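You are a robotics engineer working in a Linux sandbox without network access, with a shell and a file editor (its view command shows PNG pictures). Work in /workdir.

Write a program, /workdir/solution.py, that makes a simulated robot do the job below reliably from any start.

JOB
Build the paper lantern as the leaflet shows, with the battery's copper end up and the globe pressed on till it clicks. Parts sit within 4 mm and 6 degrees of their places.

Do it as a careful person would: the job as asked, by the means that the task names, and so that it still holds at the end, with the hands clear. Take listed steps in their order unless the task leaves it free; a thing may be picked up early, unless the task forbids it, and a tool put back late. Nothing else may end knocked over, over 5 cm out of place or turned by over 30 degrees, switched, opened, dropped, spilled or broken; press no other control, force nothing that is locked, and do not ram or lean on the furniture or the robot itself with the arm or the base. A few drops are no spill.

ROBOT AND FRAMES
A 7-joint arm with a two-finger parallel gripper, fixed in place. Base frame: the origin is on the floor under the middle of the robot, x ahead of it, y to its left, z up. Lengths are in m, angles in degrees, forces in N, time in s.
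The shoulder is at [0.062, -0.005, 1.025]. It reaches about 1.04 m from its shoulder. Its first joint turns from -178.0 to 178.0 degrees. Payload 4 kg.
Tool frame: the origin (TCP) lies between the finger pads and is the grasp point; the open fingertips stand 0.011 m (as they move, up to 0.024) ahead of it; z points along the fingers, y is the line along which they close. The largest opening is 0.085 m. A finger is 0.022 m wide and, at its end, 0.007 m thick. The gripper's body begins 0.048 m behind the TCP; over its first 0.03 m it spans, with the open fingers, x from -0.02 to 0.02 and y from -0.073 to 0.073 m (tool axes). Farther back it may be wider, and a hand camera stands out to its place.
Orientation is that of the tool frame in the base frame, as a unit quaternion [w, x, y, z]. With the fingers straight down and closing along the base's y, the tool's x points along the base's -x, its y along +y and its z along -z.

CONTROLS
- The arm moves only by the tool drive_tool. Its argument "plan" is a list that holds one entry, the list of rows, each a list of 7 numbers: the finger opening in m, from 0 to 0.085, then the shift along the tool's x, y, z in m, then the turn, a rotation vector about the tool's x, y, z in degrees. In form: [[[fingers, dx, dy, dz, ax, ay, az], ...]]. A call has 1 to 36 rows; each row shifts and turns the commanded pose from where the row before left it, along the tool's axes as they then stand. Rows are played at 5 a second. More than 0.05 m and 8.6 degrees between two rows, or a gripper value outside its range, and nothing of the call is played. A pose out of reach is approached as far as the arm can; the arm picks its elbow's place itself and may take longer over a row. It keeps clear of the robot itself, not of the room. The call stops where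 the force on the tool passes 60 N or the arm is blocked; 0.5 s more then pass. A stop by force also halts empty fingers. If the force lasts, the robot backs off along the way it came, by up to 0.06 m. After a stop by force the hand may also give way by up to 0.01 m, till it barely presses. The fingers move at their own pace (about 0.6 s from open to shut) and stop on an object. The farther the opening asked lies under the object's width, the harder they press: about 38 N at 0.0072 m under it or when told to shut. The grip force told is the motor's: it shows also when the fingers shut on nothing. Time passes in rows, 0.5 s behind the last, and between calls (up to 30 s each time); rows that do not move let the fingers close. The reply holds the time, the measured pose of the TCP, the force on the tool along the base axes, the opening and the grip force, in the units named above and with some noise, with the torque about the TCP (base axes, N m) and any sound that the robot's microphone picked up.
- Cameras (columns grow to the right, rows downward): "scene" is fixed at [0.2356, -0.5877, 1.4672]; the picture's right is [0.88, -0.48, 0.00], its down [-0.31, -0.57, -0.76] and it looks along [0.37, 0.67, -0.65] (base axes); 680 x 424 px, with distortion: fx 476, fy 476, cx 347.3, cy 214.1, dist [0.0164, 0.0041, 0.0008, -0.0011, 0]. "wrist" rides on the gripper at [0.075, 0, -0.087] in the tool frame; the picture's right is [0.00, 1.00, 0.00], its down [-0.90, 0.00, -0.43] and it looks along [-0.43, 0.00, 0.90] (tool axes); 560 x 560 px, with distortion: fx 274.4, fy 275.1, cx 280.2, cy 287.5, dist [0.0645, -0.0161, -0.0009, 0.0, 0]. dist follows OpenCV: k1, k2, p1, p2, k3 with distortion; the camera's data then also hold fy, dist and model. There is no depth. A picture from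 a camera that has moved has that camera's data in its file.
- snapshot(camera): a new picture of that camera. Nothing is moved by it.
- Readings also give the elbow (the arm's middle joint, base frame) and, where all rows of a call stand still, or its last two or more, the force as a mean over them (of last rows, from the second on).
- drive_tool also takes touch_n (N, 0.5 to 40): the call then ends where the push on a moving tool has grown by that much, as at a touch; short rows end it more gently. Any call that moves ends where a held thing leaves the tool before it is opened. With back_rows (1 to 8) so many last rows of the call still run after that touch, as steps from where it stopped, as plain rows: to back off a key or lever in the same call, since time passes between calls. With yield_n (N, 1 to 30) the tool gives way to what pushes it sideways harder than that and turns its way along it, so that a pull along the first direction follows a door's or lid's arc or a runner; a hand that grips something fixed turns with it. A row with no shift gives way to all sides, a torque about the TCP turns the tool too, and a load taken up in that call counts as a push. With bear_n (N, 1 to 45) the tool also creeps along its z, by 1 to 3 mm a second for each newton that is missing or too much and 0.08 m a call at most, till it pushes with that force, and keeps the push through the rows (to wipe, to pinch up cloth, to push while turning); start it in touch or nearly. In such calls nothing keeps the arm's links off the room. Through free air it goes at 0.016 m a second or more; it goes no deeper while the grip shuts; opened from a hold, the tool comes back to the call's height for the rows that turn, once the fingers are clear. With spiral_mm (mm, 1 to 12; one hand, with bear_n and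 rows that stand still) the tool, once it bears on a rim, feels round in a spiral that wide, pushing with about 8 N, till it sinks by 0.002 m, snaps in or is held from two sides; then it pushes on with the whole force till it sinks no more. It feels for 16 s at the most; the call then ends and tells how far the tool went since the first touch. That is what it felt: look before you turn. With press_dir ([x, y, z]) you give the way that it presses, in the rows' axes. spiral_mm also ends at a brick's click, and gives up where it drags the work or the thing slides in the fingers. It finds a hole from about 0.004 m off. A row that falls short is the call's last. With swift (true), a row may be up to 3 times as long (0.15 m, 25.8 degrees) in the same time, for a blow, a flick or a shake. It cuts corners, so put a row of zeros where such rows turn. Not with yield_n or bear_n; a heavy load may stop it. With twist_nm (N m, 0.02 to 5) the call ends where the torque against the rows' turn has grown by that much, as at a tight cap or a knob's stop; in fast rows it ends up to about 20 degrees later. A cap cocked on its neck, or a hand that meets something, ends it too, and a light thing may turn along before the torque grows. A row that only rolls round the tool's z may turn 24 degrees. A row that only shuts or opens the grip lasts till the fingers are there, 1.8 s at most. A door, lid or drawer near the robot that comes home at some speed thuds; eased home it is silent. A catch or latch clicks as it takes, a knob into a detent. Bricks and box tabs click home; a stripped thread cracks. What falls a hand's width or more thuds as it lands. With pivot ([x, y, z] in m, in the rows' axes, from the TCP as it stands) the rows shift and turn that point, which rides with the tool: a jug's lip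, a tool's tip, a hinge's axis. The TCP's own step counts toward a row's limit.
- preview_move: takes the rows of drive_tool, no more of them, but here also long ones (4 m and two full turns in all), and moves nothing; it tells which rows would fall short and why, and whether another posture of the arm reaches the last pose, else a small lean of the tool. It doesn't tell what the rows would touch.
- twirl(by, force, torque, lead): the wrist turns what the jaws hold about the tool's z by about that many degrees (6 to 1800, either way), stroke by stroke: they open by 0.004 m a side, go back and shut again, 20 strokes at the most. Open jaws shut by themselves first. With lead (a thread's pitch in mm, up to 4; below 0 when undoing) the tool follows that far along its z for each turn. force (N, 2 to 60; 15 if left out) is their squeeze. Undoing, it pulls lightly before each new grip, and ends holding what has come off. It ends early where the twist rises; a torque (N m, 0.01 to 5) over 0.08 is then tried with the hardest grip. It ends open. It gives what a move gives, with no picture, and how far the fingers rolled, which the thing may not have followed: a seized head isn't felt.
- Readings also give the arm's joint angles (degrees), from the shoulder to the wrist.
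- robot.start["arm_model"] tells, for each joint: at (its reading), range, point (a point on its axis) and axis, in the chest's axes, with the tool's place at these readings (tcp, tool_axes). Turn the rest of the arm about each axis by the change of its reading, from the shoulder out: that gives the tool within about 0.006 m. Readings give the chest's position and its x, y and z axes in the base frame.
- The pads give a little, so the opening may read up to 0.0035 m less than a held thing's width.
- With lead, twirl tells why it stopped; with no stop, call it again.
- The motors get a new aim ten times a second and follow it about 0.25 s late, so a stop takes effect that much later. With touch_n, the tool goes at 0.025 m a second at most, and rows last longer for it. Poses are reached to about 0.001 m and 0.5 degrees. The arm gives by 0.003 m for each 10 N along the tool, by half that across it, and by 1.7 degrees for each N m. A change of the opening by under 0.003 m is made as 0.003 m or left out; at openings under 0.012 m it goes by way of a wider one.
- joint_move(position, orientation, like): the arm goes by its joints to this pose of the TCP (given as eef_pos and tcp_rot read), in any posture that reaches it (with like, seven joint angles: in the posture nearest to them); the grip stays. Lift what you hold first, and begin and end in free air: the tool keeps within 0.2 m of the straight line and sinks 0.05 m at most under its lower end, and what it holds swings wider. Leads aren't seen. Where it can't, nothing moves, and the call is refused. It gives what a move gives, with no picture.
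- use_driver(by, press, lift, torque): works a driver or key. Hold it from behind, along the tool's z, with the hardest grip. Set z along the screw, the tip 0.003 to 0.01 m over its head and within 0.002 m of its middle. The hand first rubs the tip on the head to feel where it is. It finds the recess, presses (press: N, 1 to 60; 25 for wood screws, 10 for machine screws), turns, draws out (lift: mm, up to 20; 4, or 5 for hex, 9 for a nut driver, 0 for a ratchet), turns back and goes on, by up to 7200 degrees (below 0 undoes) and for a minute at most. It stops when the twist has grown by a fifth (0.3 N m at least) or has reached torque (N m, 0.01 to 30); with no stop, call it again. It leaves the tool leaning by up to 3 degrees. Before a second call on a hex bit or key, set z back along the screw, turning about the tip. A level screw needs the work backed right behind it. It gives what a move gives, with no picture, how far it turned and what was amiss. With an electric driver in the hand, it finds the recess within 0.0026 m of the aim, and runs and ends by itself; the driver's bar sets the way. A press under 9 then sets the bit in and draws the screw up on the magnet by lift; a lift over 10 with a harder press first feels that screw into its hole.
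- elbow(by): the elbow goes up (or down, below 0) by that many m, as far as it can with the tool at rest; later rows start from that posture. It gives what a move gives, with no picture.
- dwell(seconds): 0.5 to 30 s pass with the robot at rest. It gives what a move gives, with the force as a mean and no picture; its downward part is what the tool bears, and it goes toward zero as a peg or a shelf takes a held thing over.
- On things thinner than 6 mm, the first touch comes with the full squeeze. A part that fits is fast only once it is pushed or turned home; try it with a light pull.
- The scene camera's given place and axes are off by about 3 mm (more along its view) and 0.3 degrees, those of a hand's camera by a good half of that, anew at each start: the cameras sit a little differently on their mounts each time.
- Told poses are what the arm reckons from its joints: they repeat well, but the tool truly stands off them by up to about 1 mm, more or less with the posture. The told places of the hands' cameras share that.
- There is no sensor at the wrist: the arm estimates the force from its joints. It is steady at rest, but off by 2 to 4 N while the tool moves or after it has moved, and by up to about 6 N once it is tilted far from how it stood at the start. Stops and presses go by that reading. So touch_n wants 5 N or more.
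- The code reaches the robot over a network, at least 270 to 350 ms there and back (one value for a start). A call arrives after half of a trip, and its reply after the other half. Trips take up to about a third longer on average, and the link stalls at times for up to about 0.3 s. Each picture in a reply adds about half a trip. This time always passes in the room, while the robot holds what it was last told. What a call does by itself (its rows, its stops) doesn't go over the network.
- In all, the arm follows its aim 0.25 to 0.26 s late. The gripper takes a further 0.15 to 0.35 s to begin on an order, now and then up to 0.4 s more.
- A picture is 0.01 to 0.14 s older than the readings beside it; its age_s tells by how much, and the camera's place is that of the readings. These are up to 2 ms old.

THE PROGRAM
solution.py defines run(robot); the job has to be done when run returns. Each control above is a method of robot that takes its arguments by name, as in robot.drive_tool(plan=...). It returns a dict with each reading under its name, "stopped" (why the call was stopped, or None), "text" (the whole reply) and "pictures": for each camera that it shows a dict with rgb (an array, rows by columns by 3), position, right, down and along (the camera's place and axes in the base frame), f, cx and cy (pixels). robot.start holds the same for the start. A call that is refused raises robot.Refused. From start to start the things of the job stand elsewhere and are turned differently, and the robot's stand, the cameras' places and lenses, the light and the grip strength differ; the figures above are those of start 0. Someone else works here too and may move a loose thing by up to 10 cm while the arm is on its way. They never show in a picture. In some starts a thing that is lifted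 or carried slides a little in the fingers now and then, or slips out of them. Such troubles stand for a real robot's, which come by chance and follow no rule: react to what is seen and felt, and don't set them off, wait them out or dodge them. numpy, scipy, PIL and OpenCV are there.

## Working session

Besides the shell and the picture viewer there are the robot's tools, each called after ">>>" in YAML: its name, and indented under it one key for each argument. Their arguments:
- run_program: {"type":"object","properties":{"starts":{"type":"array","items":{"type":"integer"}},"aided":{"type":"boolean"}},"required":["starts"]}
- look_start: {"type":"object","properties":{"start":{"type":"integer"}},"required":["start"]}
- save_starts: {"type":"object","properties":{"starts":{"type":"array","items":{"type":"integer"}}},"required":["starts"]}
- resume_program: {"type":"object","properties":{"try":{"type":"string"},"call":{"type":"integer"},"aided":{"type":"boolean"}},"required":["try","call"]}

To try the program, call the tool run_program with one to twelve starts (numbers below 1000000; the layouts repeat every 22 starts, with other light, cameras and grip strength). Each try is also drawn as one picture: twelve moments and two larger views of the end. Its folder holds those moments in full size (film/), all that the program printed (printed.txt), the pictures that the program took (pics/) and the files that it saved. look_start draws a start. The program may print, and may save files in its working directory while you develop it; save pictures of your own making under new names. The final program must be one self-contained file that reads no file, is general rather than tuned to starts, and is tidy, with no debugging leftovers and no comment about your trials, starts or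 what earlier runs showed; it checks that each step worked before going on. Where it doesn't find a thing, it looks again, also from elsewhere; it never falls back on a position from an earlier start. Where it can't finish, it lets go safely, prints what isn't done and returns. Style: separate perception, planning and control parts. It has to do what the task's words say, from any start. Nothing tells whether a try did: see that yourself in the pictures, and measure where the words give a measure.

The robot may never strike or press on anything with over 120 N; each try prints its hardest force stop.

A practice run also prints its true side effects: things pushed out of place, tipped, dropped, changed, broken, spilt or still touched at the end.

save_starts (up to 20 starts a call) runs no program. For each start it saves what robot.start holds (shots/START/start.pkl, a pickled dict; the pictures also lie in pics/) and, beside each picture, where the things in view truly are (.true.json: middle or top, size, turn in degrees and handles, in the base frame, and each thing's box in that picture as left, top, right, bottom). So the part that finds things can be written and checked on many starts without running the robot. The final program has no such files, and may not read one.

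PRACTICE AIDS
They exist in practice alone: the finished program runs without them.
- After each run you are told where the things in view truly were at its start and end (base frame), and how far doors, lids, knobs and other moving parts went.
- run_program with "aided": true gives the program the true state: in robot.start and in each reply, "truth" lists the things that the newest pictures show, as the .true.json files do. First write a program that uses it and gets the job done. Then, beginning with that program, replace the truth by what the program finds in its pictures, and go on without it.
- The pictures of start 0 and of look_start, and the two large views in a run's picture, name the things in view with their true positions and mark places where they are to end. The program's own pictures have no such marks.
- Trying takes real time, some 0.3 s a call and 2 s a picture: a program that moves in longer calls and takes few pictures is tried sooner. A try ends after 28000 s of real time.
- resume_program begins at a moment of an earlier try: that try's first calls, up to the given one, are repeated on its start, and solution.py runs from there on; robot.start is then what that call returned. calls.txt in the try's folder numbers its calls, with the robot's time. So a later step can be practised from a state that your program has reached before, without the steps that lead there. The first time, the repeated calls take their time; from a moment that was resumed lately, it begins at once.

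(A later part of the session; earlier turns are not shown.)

```bash
cd /workdir; for s in 49 50 52 60 61 62; do echo "== $s"; grep -E "DROPPED|FOUND|TROUBLE|search_ly|search top|NOT HOME|NONE" runs/025_start$s/dbg.txt | grep -v "globe NONE" | uniq -f3 | sed -n 1,19p | cut -c1-120; done
```

```text
== 49
[59 t159 p21] DROPPED ('battery', 0) [0.58 0.26 0.98]
[59 t159 p21] TROUBLE the battery is not in the fingers
[72 t183 p27] FOUND [([0.517, 0.237, 0.753], 90)]
[76 t200 p29] transfer battery NONE 
[240 t604 p74] DROPPED ('post', 0) [0.51 0.28 1.06]
[240 t604 p74] TROUBLE the post is not in the fingers
[267 t678 p86] judge post NOT HOME False 
[267 t678 p86] search_lying_post 0.60 [0.56 0.32 0.78] (30s)
[267 t678 p86] FOUND [([0.48, 0.341, 0.821], 0), ([0.468, 0.383, 0.821], 0), ([0.455, 0.425, 0.821], 0), ([0.559, 0.315,
[271 t717 p88] transfer post NONE (5s)
[307 t830 p98] TROUBLE the post is not in the fingers
[334 t906 p110] judge post NOT HOME False 
[334 t906 p110] search_lying_post 0.74 [0.46 0.06 0.75] (25s)
[554 t1426 p165] TROUBLE the top frame is not in the fingers
[567 t1452 p171] search top frame 0.77 [0.74, -0.118, 0.75] lean 0 
[577 t1475 p174] TROUBLE the top frame is not in the fingers
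[590 t1501 p180] search top frame 0.77 [0.741, -0.119, 0.75] lean 0 
[601 t1526 p183] DROPPED ('top frame', 0) [ 0.68 -0.13  0.8 ]
[601 t1526 p183] TROUBLE the top frame is not in the fingers
== 50
[51 t146 p19] TROUBLE the battery is no longer where it was
[77 t201 p29] DROPPED ('battery', 0) [ 0.59 -0.02  0.98]
[77 t201 p29] TROUBLE the battery is not in the fingers
[90 t225 p35] FOUND [([0.584, -0.071, 0.753], 90)]
[94 t244 p37] transfer battery NONE (4s)
[289 t697 p90] DROPPED ('post', 1) [0.54 0.03 1.06]
[289 t697 p90] TROUBLE the post is not in the fingers
[314 t763 p102] judge post NOT HOME False 
[314 t763 p102] search_lying_post 0.59 [ 0.68 -0.27  0.75] (9s)
[314 t763 p102] FOUND [([0.524, 0.209, 0.821], 0), ([0.533, 0.252, 0.821], 0), ([0.678, -0.273, 0.749], 91)]
[318 t801 p104] transfer post NONE 
[351 t878 p113] transfer post NONE (4s)
[384 t957 p122] transfer post NONE (5s)
[384 t957 p122] transfer post NONE (4s)
[384 t957 p122] TROUBLE the post cannot be brought to its seat
[403 t1012 p130] transfer post NONE (3s)
[403 t1012 p130] transfer post NONE 
[403 t1012 p130] TROUBLE the post cannot be brought to its seat
[420 t1062 p138] transfer post NONE 
== 52
[59 t155 p21] DROPPED ('battery', 0) [0.67 0.15 0.98]
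[59 t155 p21] TROUBLE the battery is not in the fingers
[72 t179 p27] FOUND [([0.517, 0.265, 0.752], 90)]
[76 t196 p29] transfer battery NONE 
[76 t196 p29] TROUBLE the battery cannot be brought to its seat
[93 t238 p37] transfer battery NONE 
[93 t238 p37] TROUBLE the battery cannot be brought to its seat
[110 t281 p45] transfer battery NONE 
[110 t281 p45] TROUBLE the battery cannot be brought to its seat
[129 t329 p53] transfer battery NONE 
[129 t329 p53] TROUBLE the battery cannot be brought to its seat
[146 t370 p61] transfer battery NONE 
[146 t370 p61] TROUBLE the battery cannot be brought to its seat
== 60
[59 t155 p21] DROPPED ('battery', 0) [0.53 0.09 0.92]
[59 t155 p21] TROUBLE the battery is not in the fingers
[72 t178 p27] FOUND [([0.52, 0.129, 0.752], 90)]
[76 t196 p29] transfer battery NONE 
[76 t196 p29] TROUBLE the battery cannot be brought to its seat
[93 t241 p37] transfer battery NONE 
[93 t241 p37] TROUBLE the battery cannot be brought to its seat
[110 t285 p45] transfer battery NONE (5s)
[110 t285 p45] transfer battery NONE 
[110 t285 p45] TROUBLE the battery cannot be brought to its seat
[127 t331 p53] transfer battery NONE 
[127 t331 p53] TROUBLE the battery cannot be brought to its seat
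[146 t380 p61] transfer battery NONE 
[146 t380 p61] TROUBLE the battery cannot be brought to its seat
== 61
[61 t159 p22] DROPPED ('battery', 0) [ 0.64 -0.    0.96]
[61 t159 p22] TROUBLE the battery is not in the fingers
[76 t187 p28] FOUND [([0.623, -0.136, 0.752], 90)]
[214 t513 p67] DROPPED ('post', 0) [0.66 0.03 1.06]
[214 t513 p67] TROUBLE the post is not in the fingers
[239 t577 p79] judge post NOT HOME False 
[239 t577 p79] search_lying_post 0.71 [0.52 0.06 0.75] (15s)
[239 t577 p79] FOUND [([0.594, 0.158, 0.821], 0), ([0.602, 0.201, 0.821], 0), ([0.609, 0.244, 0.821], 0), ([0.525, 0.062
[351 t854 p108] TROUBLE the post does not go in
[691 t1594 p202] TROUBLE the panel is not in the fingers
[788 t1820 p228] DROPPED ('top frame', 0) [ 0.55 -0.14  0.96]
[788 t1820 p228] TROUBLE the top frame is not in the fingers
[801 t1845 p234] search top frame 0.20 [0.581, -0.151, 0.749] lean 0 (8s)
[813 t1883 p240] search top frame 0.23 [0.58, -0.15, 0.749] lean 0 (12s)
[813 t1883 p240] judge top frame NOT HOME False 
[813 t1883 p240] FOUND []
[813 t1883 p240] TROUBLE the top frame is not to be found
[828 t1924 p246] search top frame 0.20 [0.58, -0.15, 0.749] lean 0 (11s)
[840 t1962 p252] search top frame 0.24 [0.58, -0.151, 0.749] lean 0 (13s)
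== 62
[61 t161 p21] DROPPED ('battery', 0) [ 0.62 -0.03  0.97]
[61 t161 p21] TROUBLE the battery is not in the fingers
[74 t186 p27] FOUND [([0.51, 0.057, 0.751], 90)]
[291 t672 p87] DROPPED ('post', 3) [0.6  0.21 1.06]
[291 t672 p87] TROUBLE the post is not in the fingers
[316 t739 p99] judge post NOT HOME False 
[316 t739 p99] search_lying_post 0.68 [ 0.77 -0.2   0.75] (21s)
[316 t739 p99] FOUND [([0.772, -0.203, 0.747], 92)]
[320 t779 p101] transfer post NONE 
[320 t779 p101] TROUBLE the post cannot be brought to its seat
[339 t827 p109] transfer post NONE 
[339 t827 p109] TROUBLE the post cannot be brought to its seat
[356 t873 p117] transfer post NONE 
[356 t873 p117] TROUBLE the post cannot be brought to its seat
[373 t920 p125] transfer post NONE 
[373 t920 p125] TROUBLE the post cannot be brought to its seat
[390 t966 p133] transfer post NONE 
[390 t966 p133] TROUBLE the post cannot be brought to its seat
```

View /workdir/runs/025_start61/film.png

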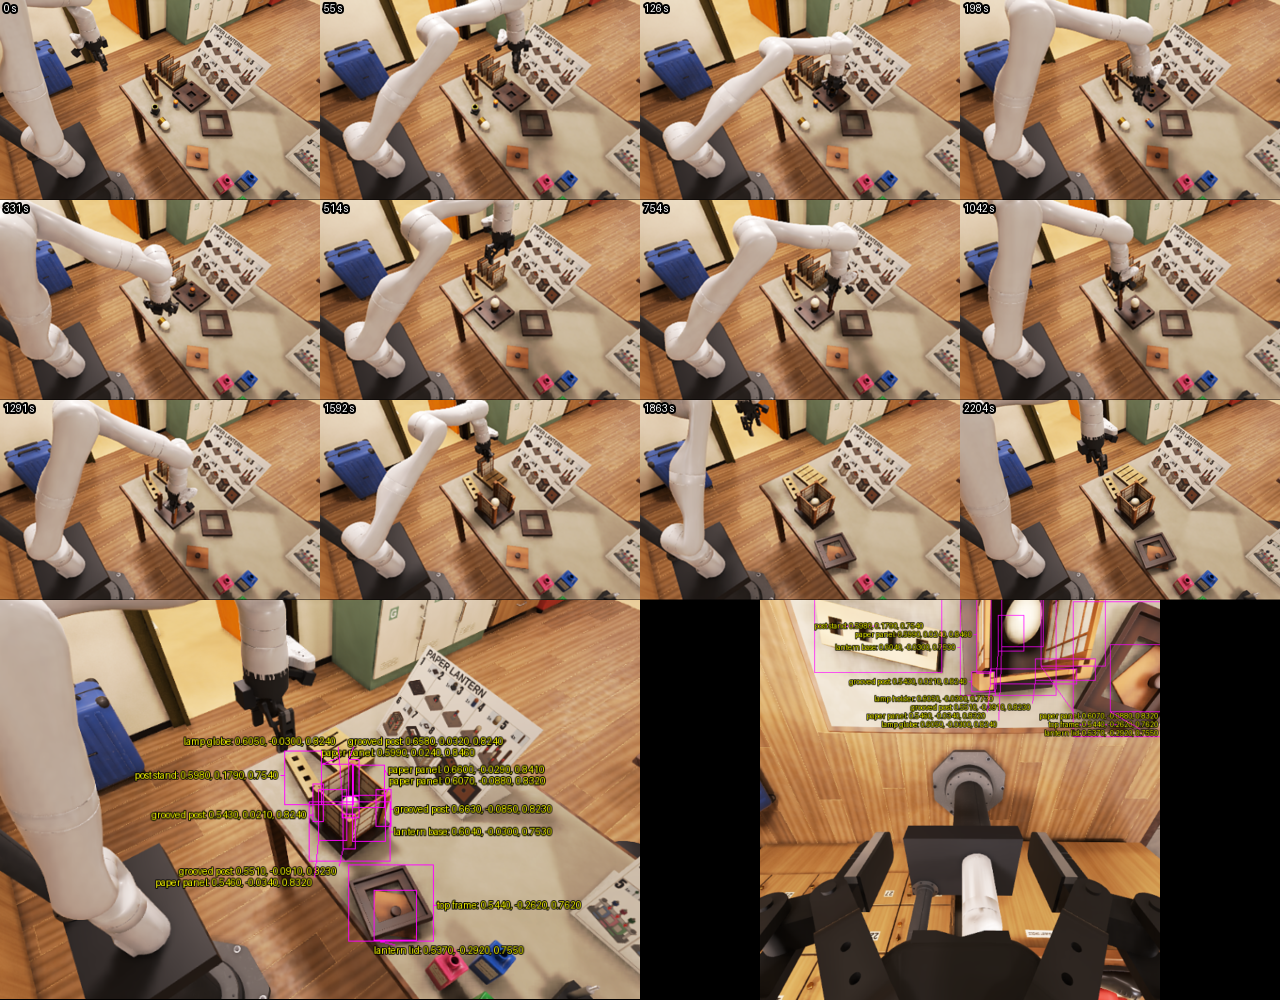

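```bash
cd /workdir && ls && wc -l src/*.py dev/*.py && cat src/a_head.py src/b_models.py
```

```text
__pycache__
dev
pics
runs
shots
solution.py
src
start0
    99 src/a_head.py
   359 src/b_models.py
   664 src/c_vision.py
   248 src/d_plan.py
    83 src/e_control.py
   408 src/f_job.py
    58 dev/base_lib.py
    52 dev/dry.py
     8 dev/ed.py
    19 dev/fit1.py
    56 dev/fit2.py
    16 dev/mont.py
    77 dev/off.py
    22 dev/replay.py
     9 dev/t1.py
    16 dev/t10.py
    11 dev/t11.py
     9 dev/t12.py
    24 dev/t13.py
    19 dev/t14.py
    12 dev/t15.py
    15 dev/t16.py
     9 dev/t17.py
    10 dev/t18.py
    16 dev/t19.py
    10 dev/t2.py
    11 dev/t20.py
    18 dev/t21.py
    22 dev/t22.py
    16 dev/t23.py
    12 dev/t24.py
    22 dev/t25.py
     9 dev/t26.py
    21 dev/t27.py
     8 dev/t28.py
    16 dev/t29.py
    34 dev/t3.py
    15 dev/t30.py
    13 dev/t31.py
    12 dev/t32.py
    20 dev/t33.py
    30 dev/t34.py
    15 dev/t35.py
    23 dev/t36.py
    10 dev/t4.py
    15 dev/t5.py
    13 dev/t6.py
    13 dev/t7.py
     9 dev/t8.py
    31 dev/t9.py
    71 dev/vis0.py
    41 dev/x_drop.py
    20 dev/x_fall.py
    85 dev/x_log.py
     1 dev/x_plan.py
    24 dev/x_resume.py
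    16 dev/x_spiral.py
    20 dev/x_survey.py
  3015 total
"""Builds the paper lantern: holder, battery, globe, four posts, four panels, top frame, lid.

Parts:  geometry and models -> perception -> planning -> control -> the job.
A pose is a 4 x 4 matrix in the base frame. Lengths are in m and angles in degrees, but the
models' tables are in mm. A part's origin is the middle of its underside, its z points up.
"""
import contextlib
import copy
import functools
import itertools

import cv2
import numpy as np
from scipy.spatial import ConvexHull
from scipy.spatial.transform import Rotation

MM = 0.001
UP = np.array([0.0, 0.0, 1.0])


class Trouble(Exception):
    """A step did not work out; the message says which and why."""


# ======================================================================================
# Geometry
# ======================================================================================

def pose(shift=(0, 0, 0), turn=(0, 0, 0)):
    """The pose with this shift and this rotation vector."""
    matrix = np.eye(4)
    matrix[:3, :3] = cv2.Rodrigues(np.radians(np.asarray(turn, float)))[0]
    matrix[:3, 3] = shift
    return matrix


def spin(angle):
    return pose(turn=(0, 0, angle))


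def pointing(place, heading, tilt=0.0):
    """The tool's pose with its x (the camera's side) toward heading, leaning away from it by tilt."""
    return pose(place, (0, 0, heading)) @ pose(turn=(0, -tilt, 0)) @ pose(turn=(180, 0, 0))


def raised(matrix, height):
    return pose(UP * height) @ matrix


def inverse(matrix):
    return np.linalg.inv(matrix)


def carry(matrix, points):
    return points @ matrix[:3, :3].T + matrix[:3, 3]


def turn_of(matrix):
    return np.degrees(Rotation.from_matrix(matrix[:3, :3]).as_rotvec())


def bearing(vector):
    return np.degrees(np.arctan2(vector[1], vector[0]))


def lean_of(matrix):
    """The angle between a pose's z and the upright."""
    return np.degrees(np.arccos(np.clip(matrix[2, 2], -1, 1)))


def wrapped(angle, period=360):
    return (angle + period / 2) % period - period / 2


def length(vector):
    return float(np.linalg.norm(vector))


def gap(first, second):
    """The distance and the angle between two poses."""
    return length(first[:3, 3] - second[:3, 3]), length(turn_of(inverse(first) @ second))


def blend(first, second, share):
    matrix = first @ pose(turn=share * turn_of(inverse(first) @ second))
    matrix[:3, 3] = first[:3, 3] + share * (second[:3, 3] - first[:3, 3])
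    return matrix


def steps(reach, step):
    """Values from -reach to reach, 0 among them."""
    count = int(round(reach / step))
    return np.arange(-count, count + 1) * step


def grid(xs, ys, zs=(0.0,)):
    return np.stack(np.meshgrid(xs, ys, zs, indexing="ij"), -1).reshape(-1, 3)


# ======================================================================================
# Models of the parts and of the hand
# ======================================================================================

class Stance:
    """A way for a shape to rest (upright, or fallen over): its attitudes, and its coloured spots and grips in them."""

    def __init__(self, attitudes):
        self.attitudes, self.spots, self.grips = attitudes, [], []


class Shape:
    """A model, given in mm: solids (that hide and bump), edges and stances.

    folds is the number of turns about z in which it looks the same, 0 for a round thing.
    play is how far it can turn between the pads: about the tool's x, the tool's y and its own z.
    """

    def __init__(self, name, folds=1, spacing=3.0, play=(0, 6, 0)):
        self.name, self.folds, self.spacing, self.play = name, folds, spacing, play
        self.middles, self.halves, self.is_round = np.zeros((0, 3)), np.zeros((0, 3)), np.zeros(0, bool)
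        self.points, self.tangents, self.seams = np.zeros((0, 3)), np.zeros((0, 3)), np.zeros((0, 3))
        self.tubes, self.domes, self.members = [], [], []
        self.stances = [Stance([np.eye(4)])]

    def solid(self, low, high, is_round=False):
        low, high = np.array(low) * MM, np.array(high) * MM
        self.middles = np.vstack([self.middles, (low + high) / 2])
        self.halves = np.vstack([self.halves, np.abs(high - low) / 2])
        self.is_round = np.append(self.is_round, is_round)
        return self

    def edge(self, start, end):
        start, span = np.array(start, float), np.subtract(end, start)
        count = int(np.clip(length(span) / self.spacing, 2, 24))
        margin = min(0.25, 1.0 / length(span))
        self.points = np.vstack([self.points, (start + np.linspace(margin, 1 - margin, count)[:, None] * span) * MM])
        self.tangents = np.vstack([self.tangents, np.tile(span / length(span), (count, 1))])
        return self

    def loop(self, corners, z):
        for start, end in zip(corners, corners[1:] + corners[:1]):
            self.edge((*start, z), (*end, z))
        return self

    def square(self, half, z, x=0, y=0):
        return self.loop([(x + a * half, y + b * half) for a, b in CORNERS], z)

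    def block(self, half_x, half_y, bottom, top):
        """A solid box with all its edges."""
        corners = [(a * half_x, b * half_y) for a, b in CORNERS]
        for corner in corners:
            self.edge((*corner, bottom), (*corner, top))
        return self.loop(corners, bottom).loop(corners, top).solid((-half_x, -half_y, bottom), (half_x, half_y, top))

    def ring(self, radius, z):
        points = circle(radius, z, max(10, int(2 * np.pi * radius / self.spacing)))
        self.points = np.vstack([self.points, points * MM])
        self.tangents = np.vstack([self.tangents, np.cross(UP, points) / radius])
        return self

    def tube(self, radius, bottom, top):
        """A cylinder, whose outline depends on where it is seen from."""
        self.tubes.append(np.array([radius, bottom, top]) * MM)
        return self.solid((-radius, -radius, bottom), (radius, radius, top), True)

    def dome(self, radius, bottom, widest, top):
        """An ellipsoid, cut off at the bottom."""
        self.domes.append(np.array([radius, bottom, widest, top]) * MM)
        for share in (0.3, 0.6, 0.8, 0.95):
            inner, height = radius * np.sqrt(1 - share ** 2), share * (top - widest)
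            self.solid((-inner, -inner, max(bottom, widest - height)), (inner, inner, widest + height), True)
        return self

    def colour(self, name, points):
        self.stances[-1].spots.append((name, np.array(points, float) * MM))
        return self

    def grip(self, point, headings, width):
        """Ways to pinch the shape from above, at this point, with the camera's side toward each heading."""
        self.stances[-1].grips += [(pointing(np.array(point) * MM, heading), width * MM) for heading in headings]
        return self

    def fallen(self, turns, height):
        """Begins the stance of the fallen shape: turned in one of these ways, with its middle at this height."""
        self.stances.append(Stance([pose(UP * height * MM, turn) @ pose(-self.middle) for turn in turns]))
        return self

    def holding(self, members):
        """A copy that carries these things, which are placed in its frame."""
        whole = copy.copy(self)
        whole.members = list(members)
        return whole

    def middle(self):
        return ((self.middles - self.halves).min(0) + (self.middles + self.halves).max(0)) / 2

    @property
    def top(self):
        return UP * max([dome[3] for dome in self.domes] + [2 * self.middle[2]])

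    def radius(self):
        """Half of the largest extent."""
        return ((self.middles + self.halves).max(0) - self.middle).max()

    def headings(self, attitude, step):
        """The turns about the upright that look different in this attitude, so fine that no point skips a step."""
        period = 360 if abs(attitude[2, 2]) < 0.99 else 360 / self.folds if self.folds else 1
        return np.linspace(0, period, int(np.ceil(np.radians(period) * self.radius / step)), endpoint=False)

    def twins(self, matrix):
        """The poses in which the shape looks the same as in this one."""
        return [matrix @ spin(angle) for angle in np.linspace(0, 360, self.folds or 24, endpoint=False)]

    def edges(self, eye):
        """Points on the edges and on the outline seen from eye, and the piece of edge that each stands for."""
        points, tangents = [self.points], [self.tangents]
        for radius, bottom, top in self.tubes:
            cosine = radius / max(np.hypot(eye[0], eye[1]), radius)
            heights = np.linspace(bottom + MM, top - MM, max(2, int((top - bottom) / MM / self.spacing)))
            for angle in np.arctan2(eye[1], eye[0]) + np.array([1, -1]) * np.arccos(cosine):
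                points.append(radius * np.array([np.cos(angle), np.sin(angle), 0]) + heights[:, None] * UP)
                tangents.append(np.tile(UP, (len(heights), 1)))
        for radius, bottom, widest, top in self.domes:
            axes = np.array([radius, radius, top - widest])
            sight = (eye - UP * widest) / axes
            plane = np.linalg.svd(sight[None])[2][[1, 2, 0]]
            spokes = circle(np.sqrt(max(1 - 1 / (sight @ sight), 0.01)), 0, 48) @ plane
            rim = (spokes + sight / (sight @ sight)) * axes + UP * widest
            points.append(rim[rim[:, 2] > bottom])
            tangents.append(np.cross(plane[2], spokes)[rim[:, 2] > bottom] * axes / radius)
        found = [(np.vstack(points), np.vstack(tangents) * self.spacing * MM)] + [m.edges(eye) for m in self.members]
        return [np.vstack(arrays) for arrays in zip(*found)]

    def hides(self, eye, points):
        """Whether the solids lie between eye and each point."""
        halves = self.halves - 0.3 * MM
        start, way = points[:, None] - self.middles, (eye - points)[:, None] + 1e-9
        first, second = (-halves - start) / way, (halves - start) / way
        enter, leave = np.minimum(first, second).max(2), np.maximum(first, second).min(2)
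        if self.is_round.any():
            a, b = (way[..., :2] ** 2).sum(2), (start * way)[..., :2].sum(2)
            root = np.sqrt(np.maximum(b * b - a * ((start[..., :2] ** 2).sum(2) - halves[:, 0] ** 2), 0))
            enter = np.where(self.is_round, np.maximum(enter, (-b - root) / a), enter)
            leave = np.where(self.is_round, np.minimum(leave, (-b + root) / a), leave)
        hidden = (np.maximum(enter, 0) < np.minimum(leave, 1)).any(1)
        return np.any([hidden] + [member.hides(eye, points) for member in self.members], 0)

    def distance(self, points):
        """The distance of each point from the solids, below 0 inside."""
        offset = points[:, None] - self.middles
        beyond = np.abs(offset) - self.halves
        radial = np.hypot(offset[..., 0], offset[..., 1]) - self.halves[:, 0]
        beyond[:, self.is_round, :2] = radial[:, self.is_round, None] * [1, 0] - [0, 1]
        own = (np.linalg.norm(np.maximum(beyond, 0), axis=2) + np.minimum(beyond.max(2), 0)).min(1, initial=1.0)
        return np.min([own] + [member.distance(points) for member in self.members], 0)

    def skin(self):
        """Points all over the solids' surfaces, closer together on thin ones."""
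        found = [member.skin() for member in self.members]
        for middle, half, is_round in zip(self.middles, self.halves, self.is_round):
            spacing = np.clip(half.min(), 0.008, 0.02)
            unit = grid(*(np.linspace(-1, 1, int(np.ceil(2 * h / spacing)) + 1) for h in half))
            unit = unit[np.abs(unit).max(1) > 0.999]
            if is_round:
                unit[:, :2] /= np.maximum(np.hypot(unit[:, :1], unit[:, 1:2]), 1)
            found.append(middle + unit * half)
        return np.vstack(found)


class Thing:
    """A shape at a pose."""

    def __init__(self, shape, at):
        self.shape, self.pose = shape, at

    @property
    def place(self):
        return self.pose[:3, 3]

    @property
    def middle(self):
        return carry(self.pose, self.shape.middle)

    @property
    def is_upright(self):
        return lean_of(self.pose) < 15

    @property
    def stance(self):
        return self.shape.stances[0 if self.is_upright else -1]

    def at(self, other_pose):
        return Thing(self.shape, other_pose)

    def edges(self, eye):
        points, pieces = self.shape.edges(carry(inverse(self.pose), eye))
        return carry(self.pose, points), pieces @ self.pose[:3, :3].T

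    def near_sight(self, eye, points):
        """Whether the lines from eye to the points may pass through the thing."""
        if self.shape.members:
            return True
        ways, offset = points - eye, self.middle - eye
        shares = np.clip(ways @ offset / (ways * ways).sum(1), 0, 1)
        return ((ways * shares[:, None] - offset) ** 2).sum(1).min() < 3 * self.shape.radius ** 2

    def hides(self, eye, points):
        back = inverse(self.pose)
        return self.shape.hides(carry(back, eye), carry(back, points))

    def distance(self, points):
        return self.shape.distance(carry(inverse(self.pose), points))

    def skin(self):
        return carry(self.pose, self.shape.skin())


def circle(radius, z, count=8):
    angles = np.arange(count) * 2 * np.pi / count
    return np.c_[radius * np.cos(angles), radius * np.sin(angles), np.full(count, z)]


def around(half, z):
    """The corners and the middles of the sides of a square."""
    return [(a * half, b * half, z) for a in (-1, 0, 1) for b in (-1, 0, 1) if a or b]


def column(bottom, top, count=4, x=0, y=0):
    return [(x, y, z) for z in np.linspace(bottom, top, count)]


CORNERS = [(-1, -1), (1, -1), (1, 1), (-1, 1)]
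QUARTERS, ALL_ROUND = range(0, 360, 90), range(0, 360, 15)
SLOTS = (-66, -22, 22, 66)          # along either stand
SOCKET = 55                         # the posts' and panels' distance from the base's middle

BASE = Shape("base", 4).block(78, 78, 0, 26).square(20.8, 26)
for _a, _b in CORNERS:
    BASE.square(9.6, 26, _a * SOCKET, _b * SOCKET)
BASE.colour("dark", around(70, 26)).colour("dark", around(35, 26)).colour("pale", around(92, 13))

HOLDER = Shape("holder", 4, 2.5, (0, 6, 12)).block(20, 20, 0, 18).tube(19.5, 18, 44).tube(16.4, 44, 51)
HOLDER.ring(19.5, 44).ring(16.4, 51).ring(13.4, 51).grip((0, 0, 35), ALL_ROUND, 39)
HOLDER.colour("black", column(4, 30) + around(14, 6)).colour("pale", circle(52, 15))
HOLDER.fallen([(0, 90, 0)], 20).grip((0, 0, 20), QUARTERS, 40)
HOLDER.colour("dark", column(4, 38) + around(12, 9)).colour("pale", [*grid([0], (-34, 34), (5, 45)), (0, 0, -16), (0, 0, 68)])

BATTERY = Shape("battery", 0, 2.5).tube(12.8, 0, 48.5).ring(12.8, 0).ring(12.8, 36.5).ring(12.6, 48.2)
BATTERY.ring(3.5, 50).grip((0, 0, 48), ALL_ROUND, 25.6)
BATTERY.colour("warm", circle(8, 48.5, 6)).colour("pale", circle(25, 48)).colour("pale", circle(36, 30))
BATTERY.fallen([(0, 90, 0)], 12.8).grip((0, 0, 32), ALL_ROUND, 25.6)
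BATTERY.colour("blue", column(6, 28)).colour("warm", column(41, 46, 3)).colour("pale", circle(26, 25))

GLOBE = Shape("globe", 0, 2.5, (8, 8, 0)).tube(20.25, 0, 26).dome(22.6, 26, 38.6, 63.4)
GLOBE.ring(20.25, 0).ring(16.8, 0).ring(20.25, 26)
GLOBE.colour("brass", np.vstack([circle(12, 10, 4), circle(17, 3)])).colour("white", circle(9, 48, 4))
GLOBE.colour("pale", circle(40, 10)).grip((0, 0, 40), ALL_ROUND, 45).fallen([(0, 100, 0)], 23.9)
GLOBE.stances[1].spots, GLOBE.stances[1].grips = GLOBE.stances[0].spots, GLOBE.stances[0].grips

POST = Shape("post", 1, 2.0, (0, 4, 0)).solid((-9, -9, 0), (9, 9, 150))        # grooved toward its x and y, down to a solid foot
_section = [(-8.8, -8.8), (8.8, -8.8), (8.8, -3.2), (4.5, -3.2), (4.5, 3.2), (8.8, 3.2),
            (8.8, 8.8), (3.2, 8.8), (3.2, 4.5), (-3.2, 4.5), (-3.2, 8.8), (-8.8, 8.8)]
POST.loop(_section, 149.8).square(8.8, 0).edge((8.8, -3.2, 18), (8.8, 3.2, 18)).edge((-3.2, 8.8, 18), (3.2, 8.8, 18))
for _x, _y in _section:
    if 8.8 in (abs(_x), abs(_y)):
        POST.edge((_x, _y, 0 if abs(_x) == abs(_y) else 18), (_x, _y, 150))
POST.colour("wood", column(30, 145, 6)).colour("pale", circle(28, 60)).grip((0, 0, 132), QUARTERS, 18)
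POST.fallen([(0, 90, 0)], 9)
for _z in (115, 135, 90, 60, 35, 15):
    POST.grip((0, 0, _z), QUARTERS, 18)
BAR = Shape("post, any way round", 4, 2.0).block(9, 9, 0, 150)

PANEL = Shape("panel", 2, 1.5, (0, 0, 0)).block(49.5, 2.5, 0, 131).grip((0, 0, 122), (0, 180), 5)
for _x, _z in 3 * [(49.3, 131), (-49.3, 131), (49.5, 0), (-49.5, 0)]:       # seen edge-on, its ends tell the most
    PANEL.edge((_x, -1, _z), (_x, 1, _z))
PANEL.seams = grid((-41.5, 41.5), [0], [131]) * MM
PANEL.colour("wood", [(x, 0, 128) for x in (-45, -20, 20, 45)] + column(40, 110, 3, 46) + column(40, 110, 3, -46))

FRAME = Shape("top frame", 4, play=(0, 12, 0)).square(74, 20).square(74, 0).square(43.5, 20).square(43.5, 8)
for _a, _b in CORNERS:
    FRAME.edge((74 * _a, 74 * _b, 0), (74 * _a, 74 * _b, 20))
for _side in (-1, 1):
    FRAME.solid((-74, 43.5 * _side, 8), (74, 74 * _side, 20)).solid((43.5 * _side, -74, 8), (74 * _side, 74, 20))
    FRAME.solid((-74, 65 * _side, 0), (74, 74 * _side, 13)).solid((65 * _side, -74, 0), (74 * _side, 74, 13))
    FRAME.grip((0, 58.75 * _side, 16), (0, 180), 30.5).grip((58.75 * _side, 0, 16), (90, 270), 30.5)
FRAME.colour("dark", around(66, 20)).colour("dark", around(52, 20))
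FRAME.colour("pale", around(22, 10)).colour("pale", around(88, 10))

LID = Shape("lid", 4, play=(0, 6, 10)).block(50, 50, 7, 12).solid((-42.7, -42.7, 0), (42.7, 42.7, 8)).tube(12, 12, 30)
LID.ring(11.7, 30.7).grip((0, 0, 26.5), ALL_ROUND, 24)
LID.colour("warm", around(42, 12)).colour("dark", column(16, 28, 3)).colour("pale", around(62, 10))

POST_STAND = Shape("post stand", 2).block(92, 26, 0, 28).colour("warm", grid(SLOTS, (-18, 18), [28]))
PANEL_STAND = Shape("panel stand", 2).block(92, 62, 0, 26).colour("warm", grid((-82, 0, 82), (-50, 0, 50), [26]))
BOTTLE = Shape("bottle", 0).solid((-36, -36, 0), (36, 36, 120), True)

POST_RACK = Shape("stand with posts", 2).block(92, 26, 0, 28)
POST_RACK.colour("wood", [point for x in SLOTS for point in column(50, 150, 4, x)])
PANEL_RACK = Shape("stand with panels", 2).block(92, 62, 0, 26)
PANEL_RACK.colour("wood", [(x, y, z) for x in SLOTS for y in (-45, 0, 45) for z in (30, 65, 100)])
for _shape in (POST_STAND, POST_RACK):
    _shape.colour("pale", [*grid((-104, 104), (-15, 15), [14]), (0, -40, 14), (0, 40, 14)])
for _shape in (PANEL_STAND, PANEL_RACK):
    _shape.colour("pale", [*grid((-108, 108), (-40, 40), [13]), (0, -76, 13), (0, 76, 13)])
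for _x in SLOTS:
    POST_RACK.solid((_x - 9, -9, 28), (_x + 9, 9, 156))
    PANEL_RACK.solid((_x - 3, -49.5, 26), (_x + 3, 49.5, 137))
    for _a, _b in CORNERS:
        POST_RACK.edge((_x + 9 * _a, 9 * _b, 30), (_x + 9 * _a, 9 * _b, 100))
        PANEL_RACK.edge((_x + 3 * _a, 49.5 * _b, 28), (_x + 3 * _a, 49.5 * _b, 60))
RACKS = {POST: (POST_STAND, POST_RACK, 0), PANEL: (PANEL_STAND, PANEL_RACK, 90)}


class Joint:
    """How a kind of part sits in the lantern: its seats on the base, how deep it goes in, and what guides it."""

    def __init__(self, shape, seats, depth, guide):
        self.shape, self.seats, self.depth, self.guide = shape, seats, depth * MM, guide


def seat_at(x, y, z):
    return pose(np.array([x, y, z]) * MM)


LEAFLET = [
    Joint(HOLDER, [seat_at(0, 0, 8)], 18, BASE),
    Joint(BATTERY, [seat_at(0, 0, 26)], 33, HOLDER),
    Joint(GLOBE, [seat_at(0, 0, 52)], 7, HOLDER),
    Joint(POST, [spin(angle) @ seat_at(-SOCKET, -SOCKET, 8) for angle in QUARTERS], 18, BASE),
    Joint(PANEL, [spin(angle) @ seat_at(0, -SOCKET, 26) for angle in QUARTERS], 132, POST),
    Joint(FRAME, [seat_at(0, 0, 149)], 9, POST),
    Joint(LID, [seat_at(0, 0, 162)], 7, FRAME),
]


def fingertip(opening):
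    """How far the fingertips stand ahead of the TCP: they swing on a circle."""
    return np.sqrt(0.0572 ** 2 - (opening / 2 - 0.0059) ** 2) - 0.0329


def hand_shape(opening):
    """The fingers and the gripper's body, in the tool frame."""
    hand, half, tip = Shape("hand"), opening / MM / 2, fingertip(opening) / MM
    for side in (-1, 1):
        hand.solid((-11.5, side * (half - 0.3), tip - 38), (11.5, side * (half + 8), tip + 0.5))
        hand.solid((-12.5, side * (half + 6), tip - 45), (12.5, side * (half + 14), tip - 15))
        hand.solid((-20, side * (half - 1), tip - 75), (20, side * (half + 18), tip - 38))
        hand.solid((-15, side * half, tip - 75), (15, side * (half + 32), tip - 45))
    hand.solid((-20, -73, -100), (20, 73, -55)).solid((-20, -45, -70), (20, 45, -48))
    return hand.solid((-40, -40, -145), (40, 40, -66), True)


WRIST = Shape("wrist").solid((-47, -47, -340), (47, 47, -145), True).solid((40, -46, -180), (88, 46, -140))
WRIST.solid((52, -24, -122), (108, 24, -76)).solid((30, -15, -140), (75, 15, -100))       # the camera
```

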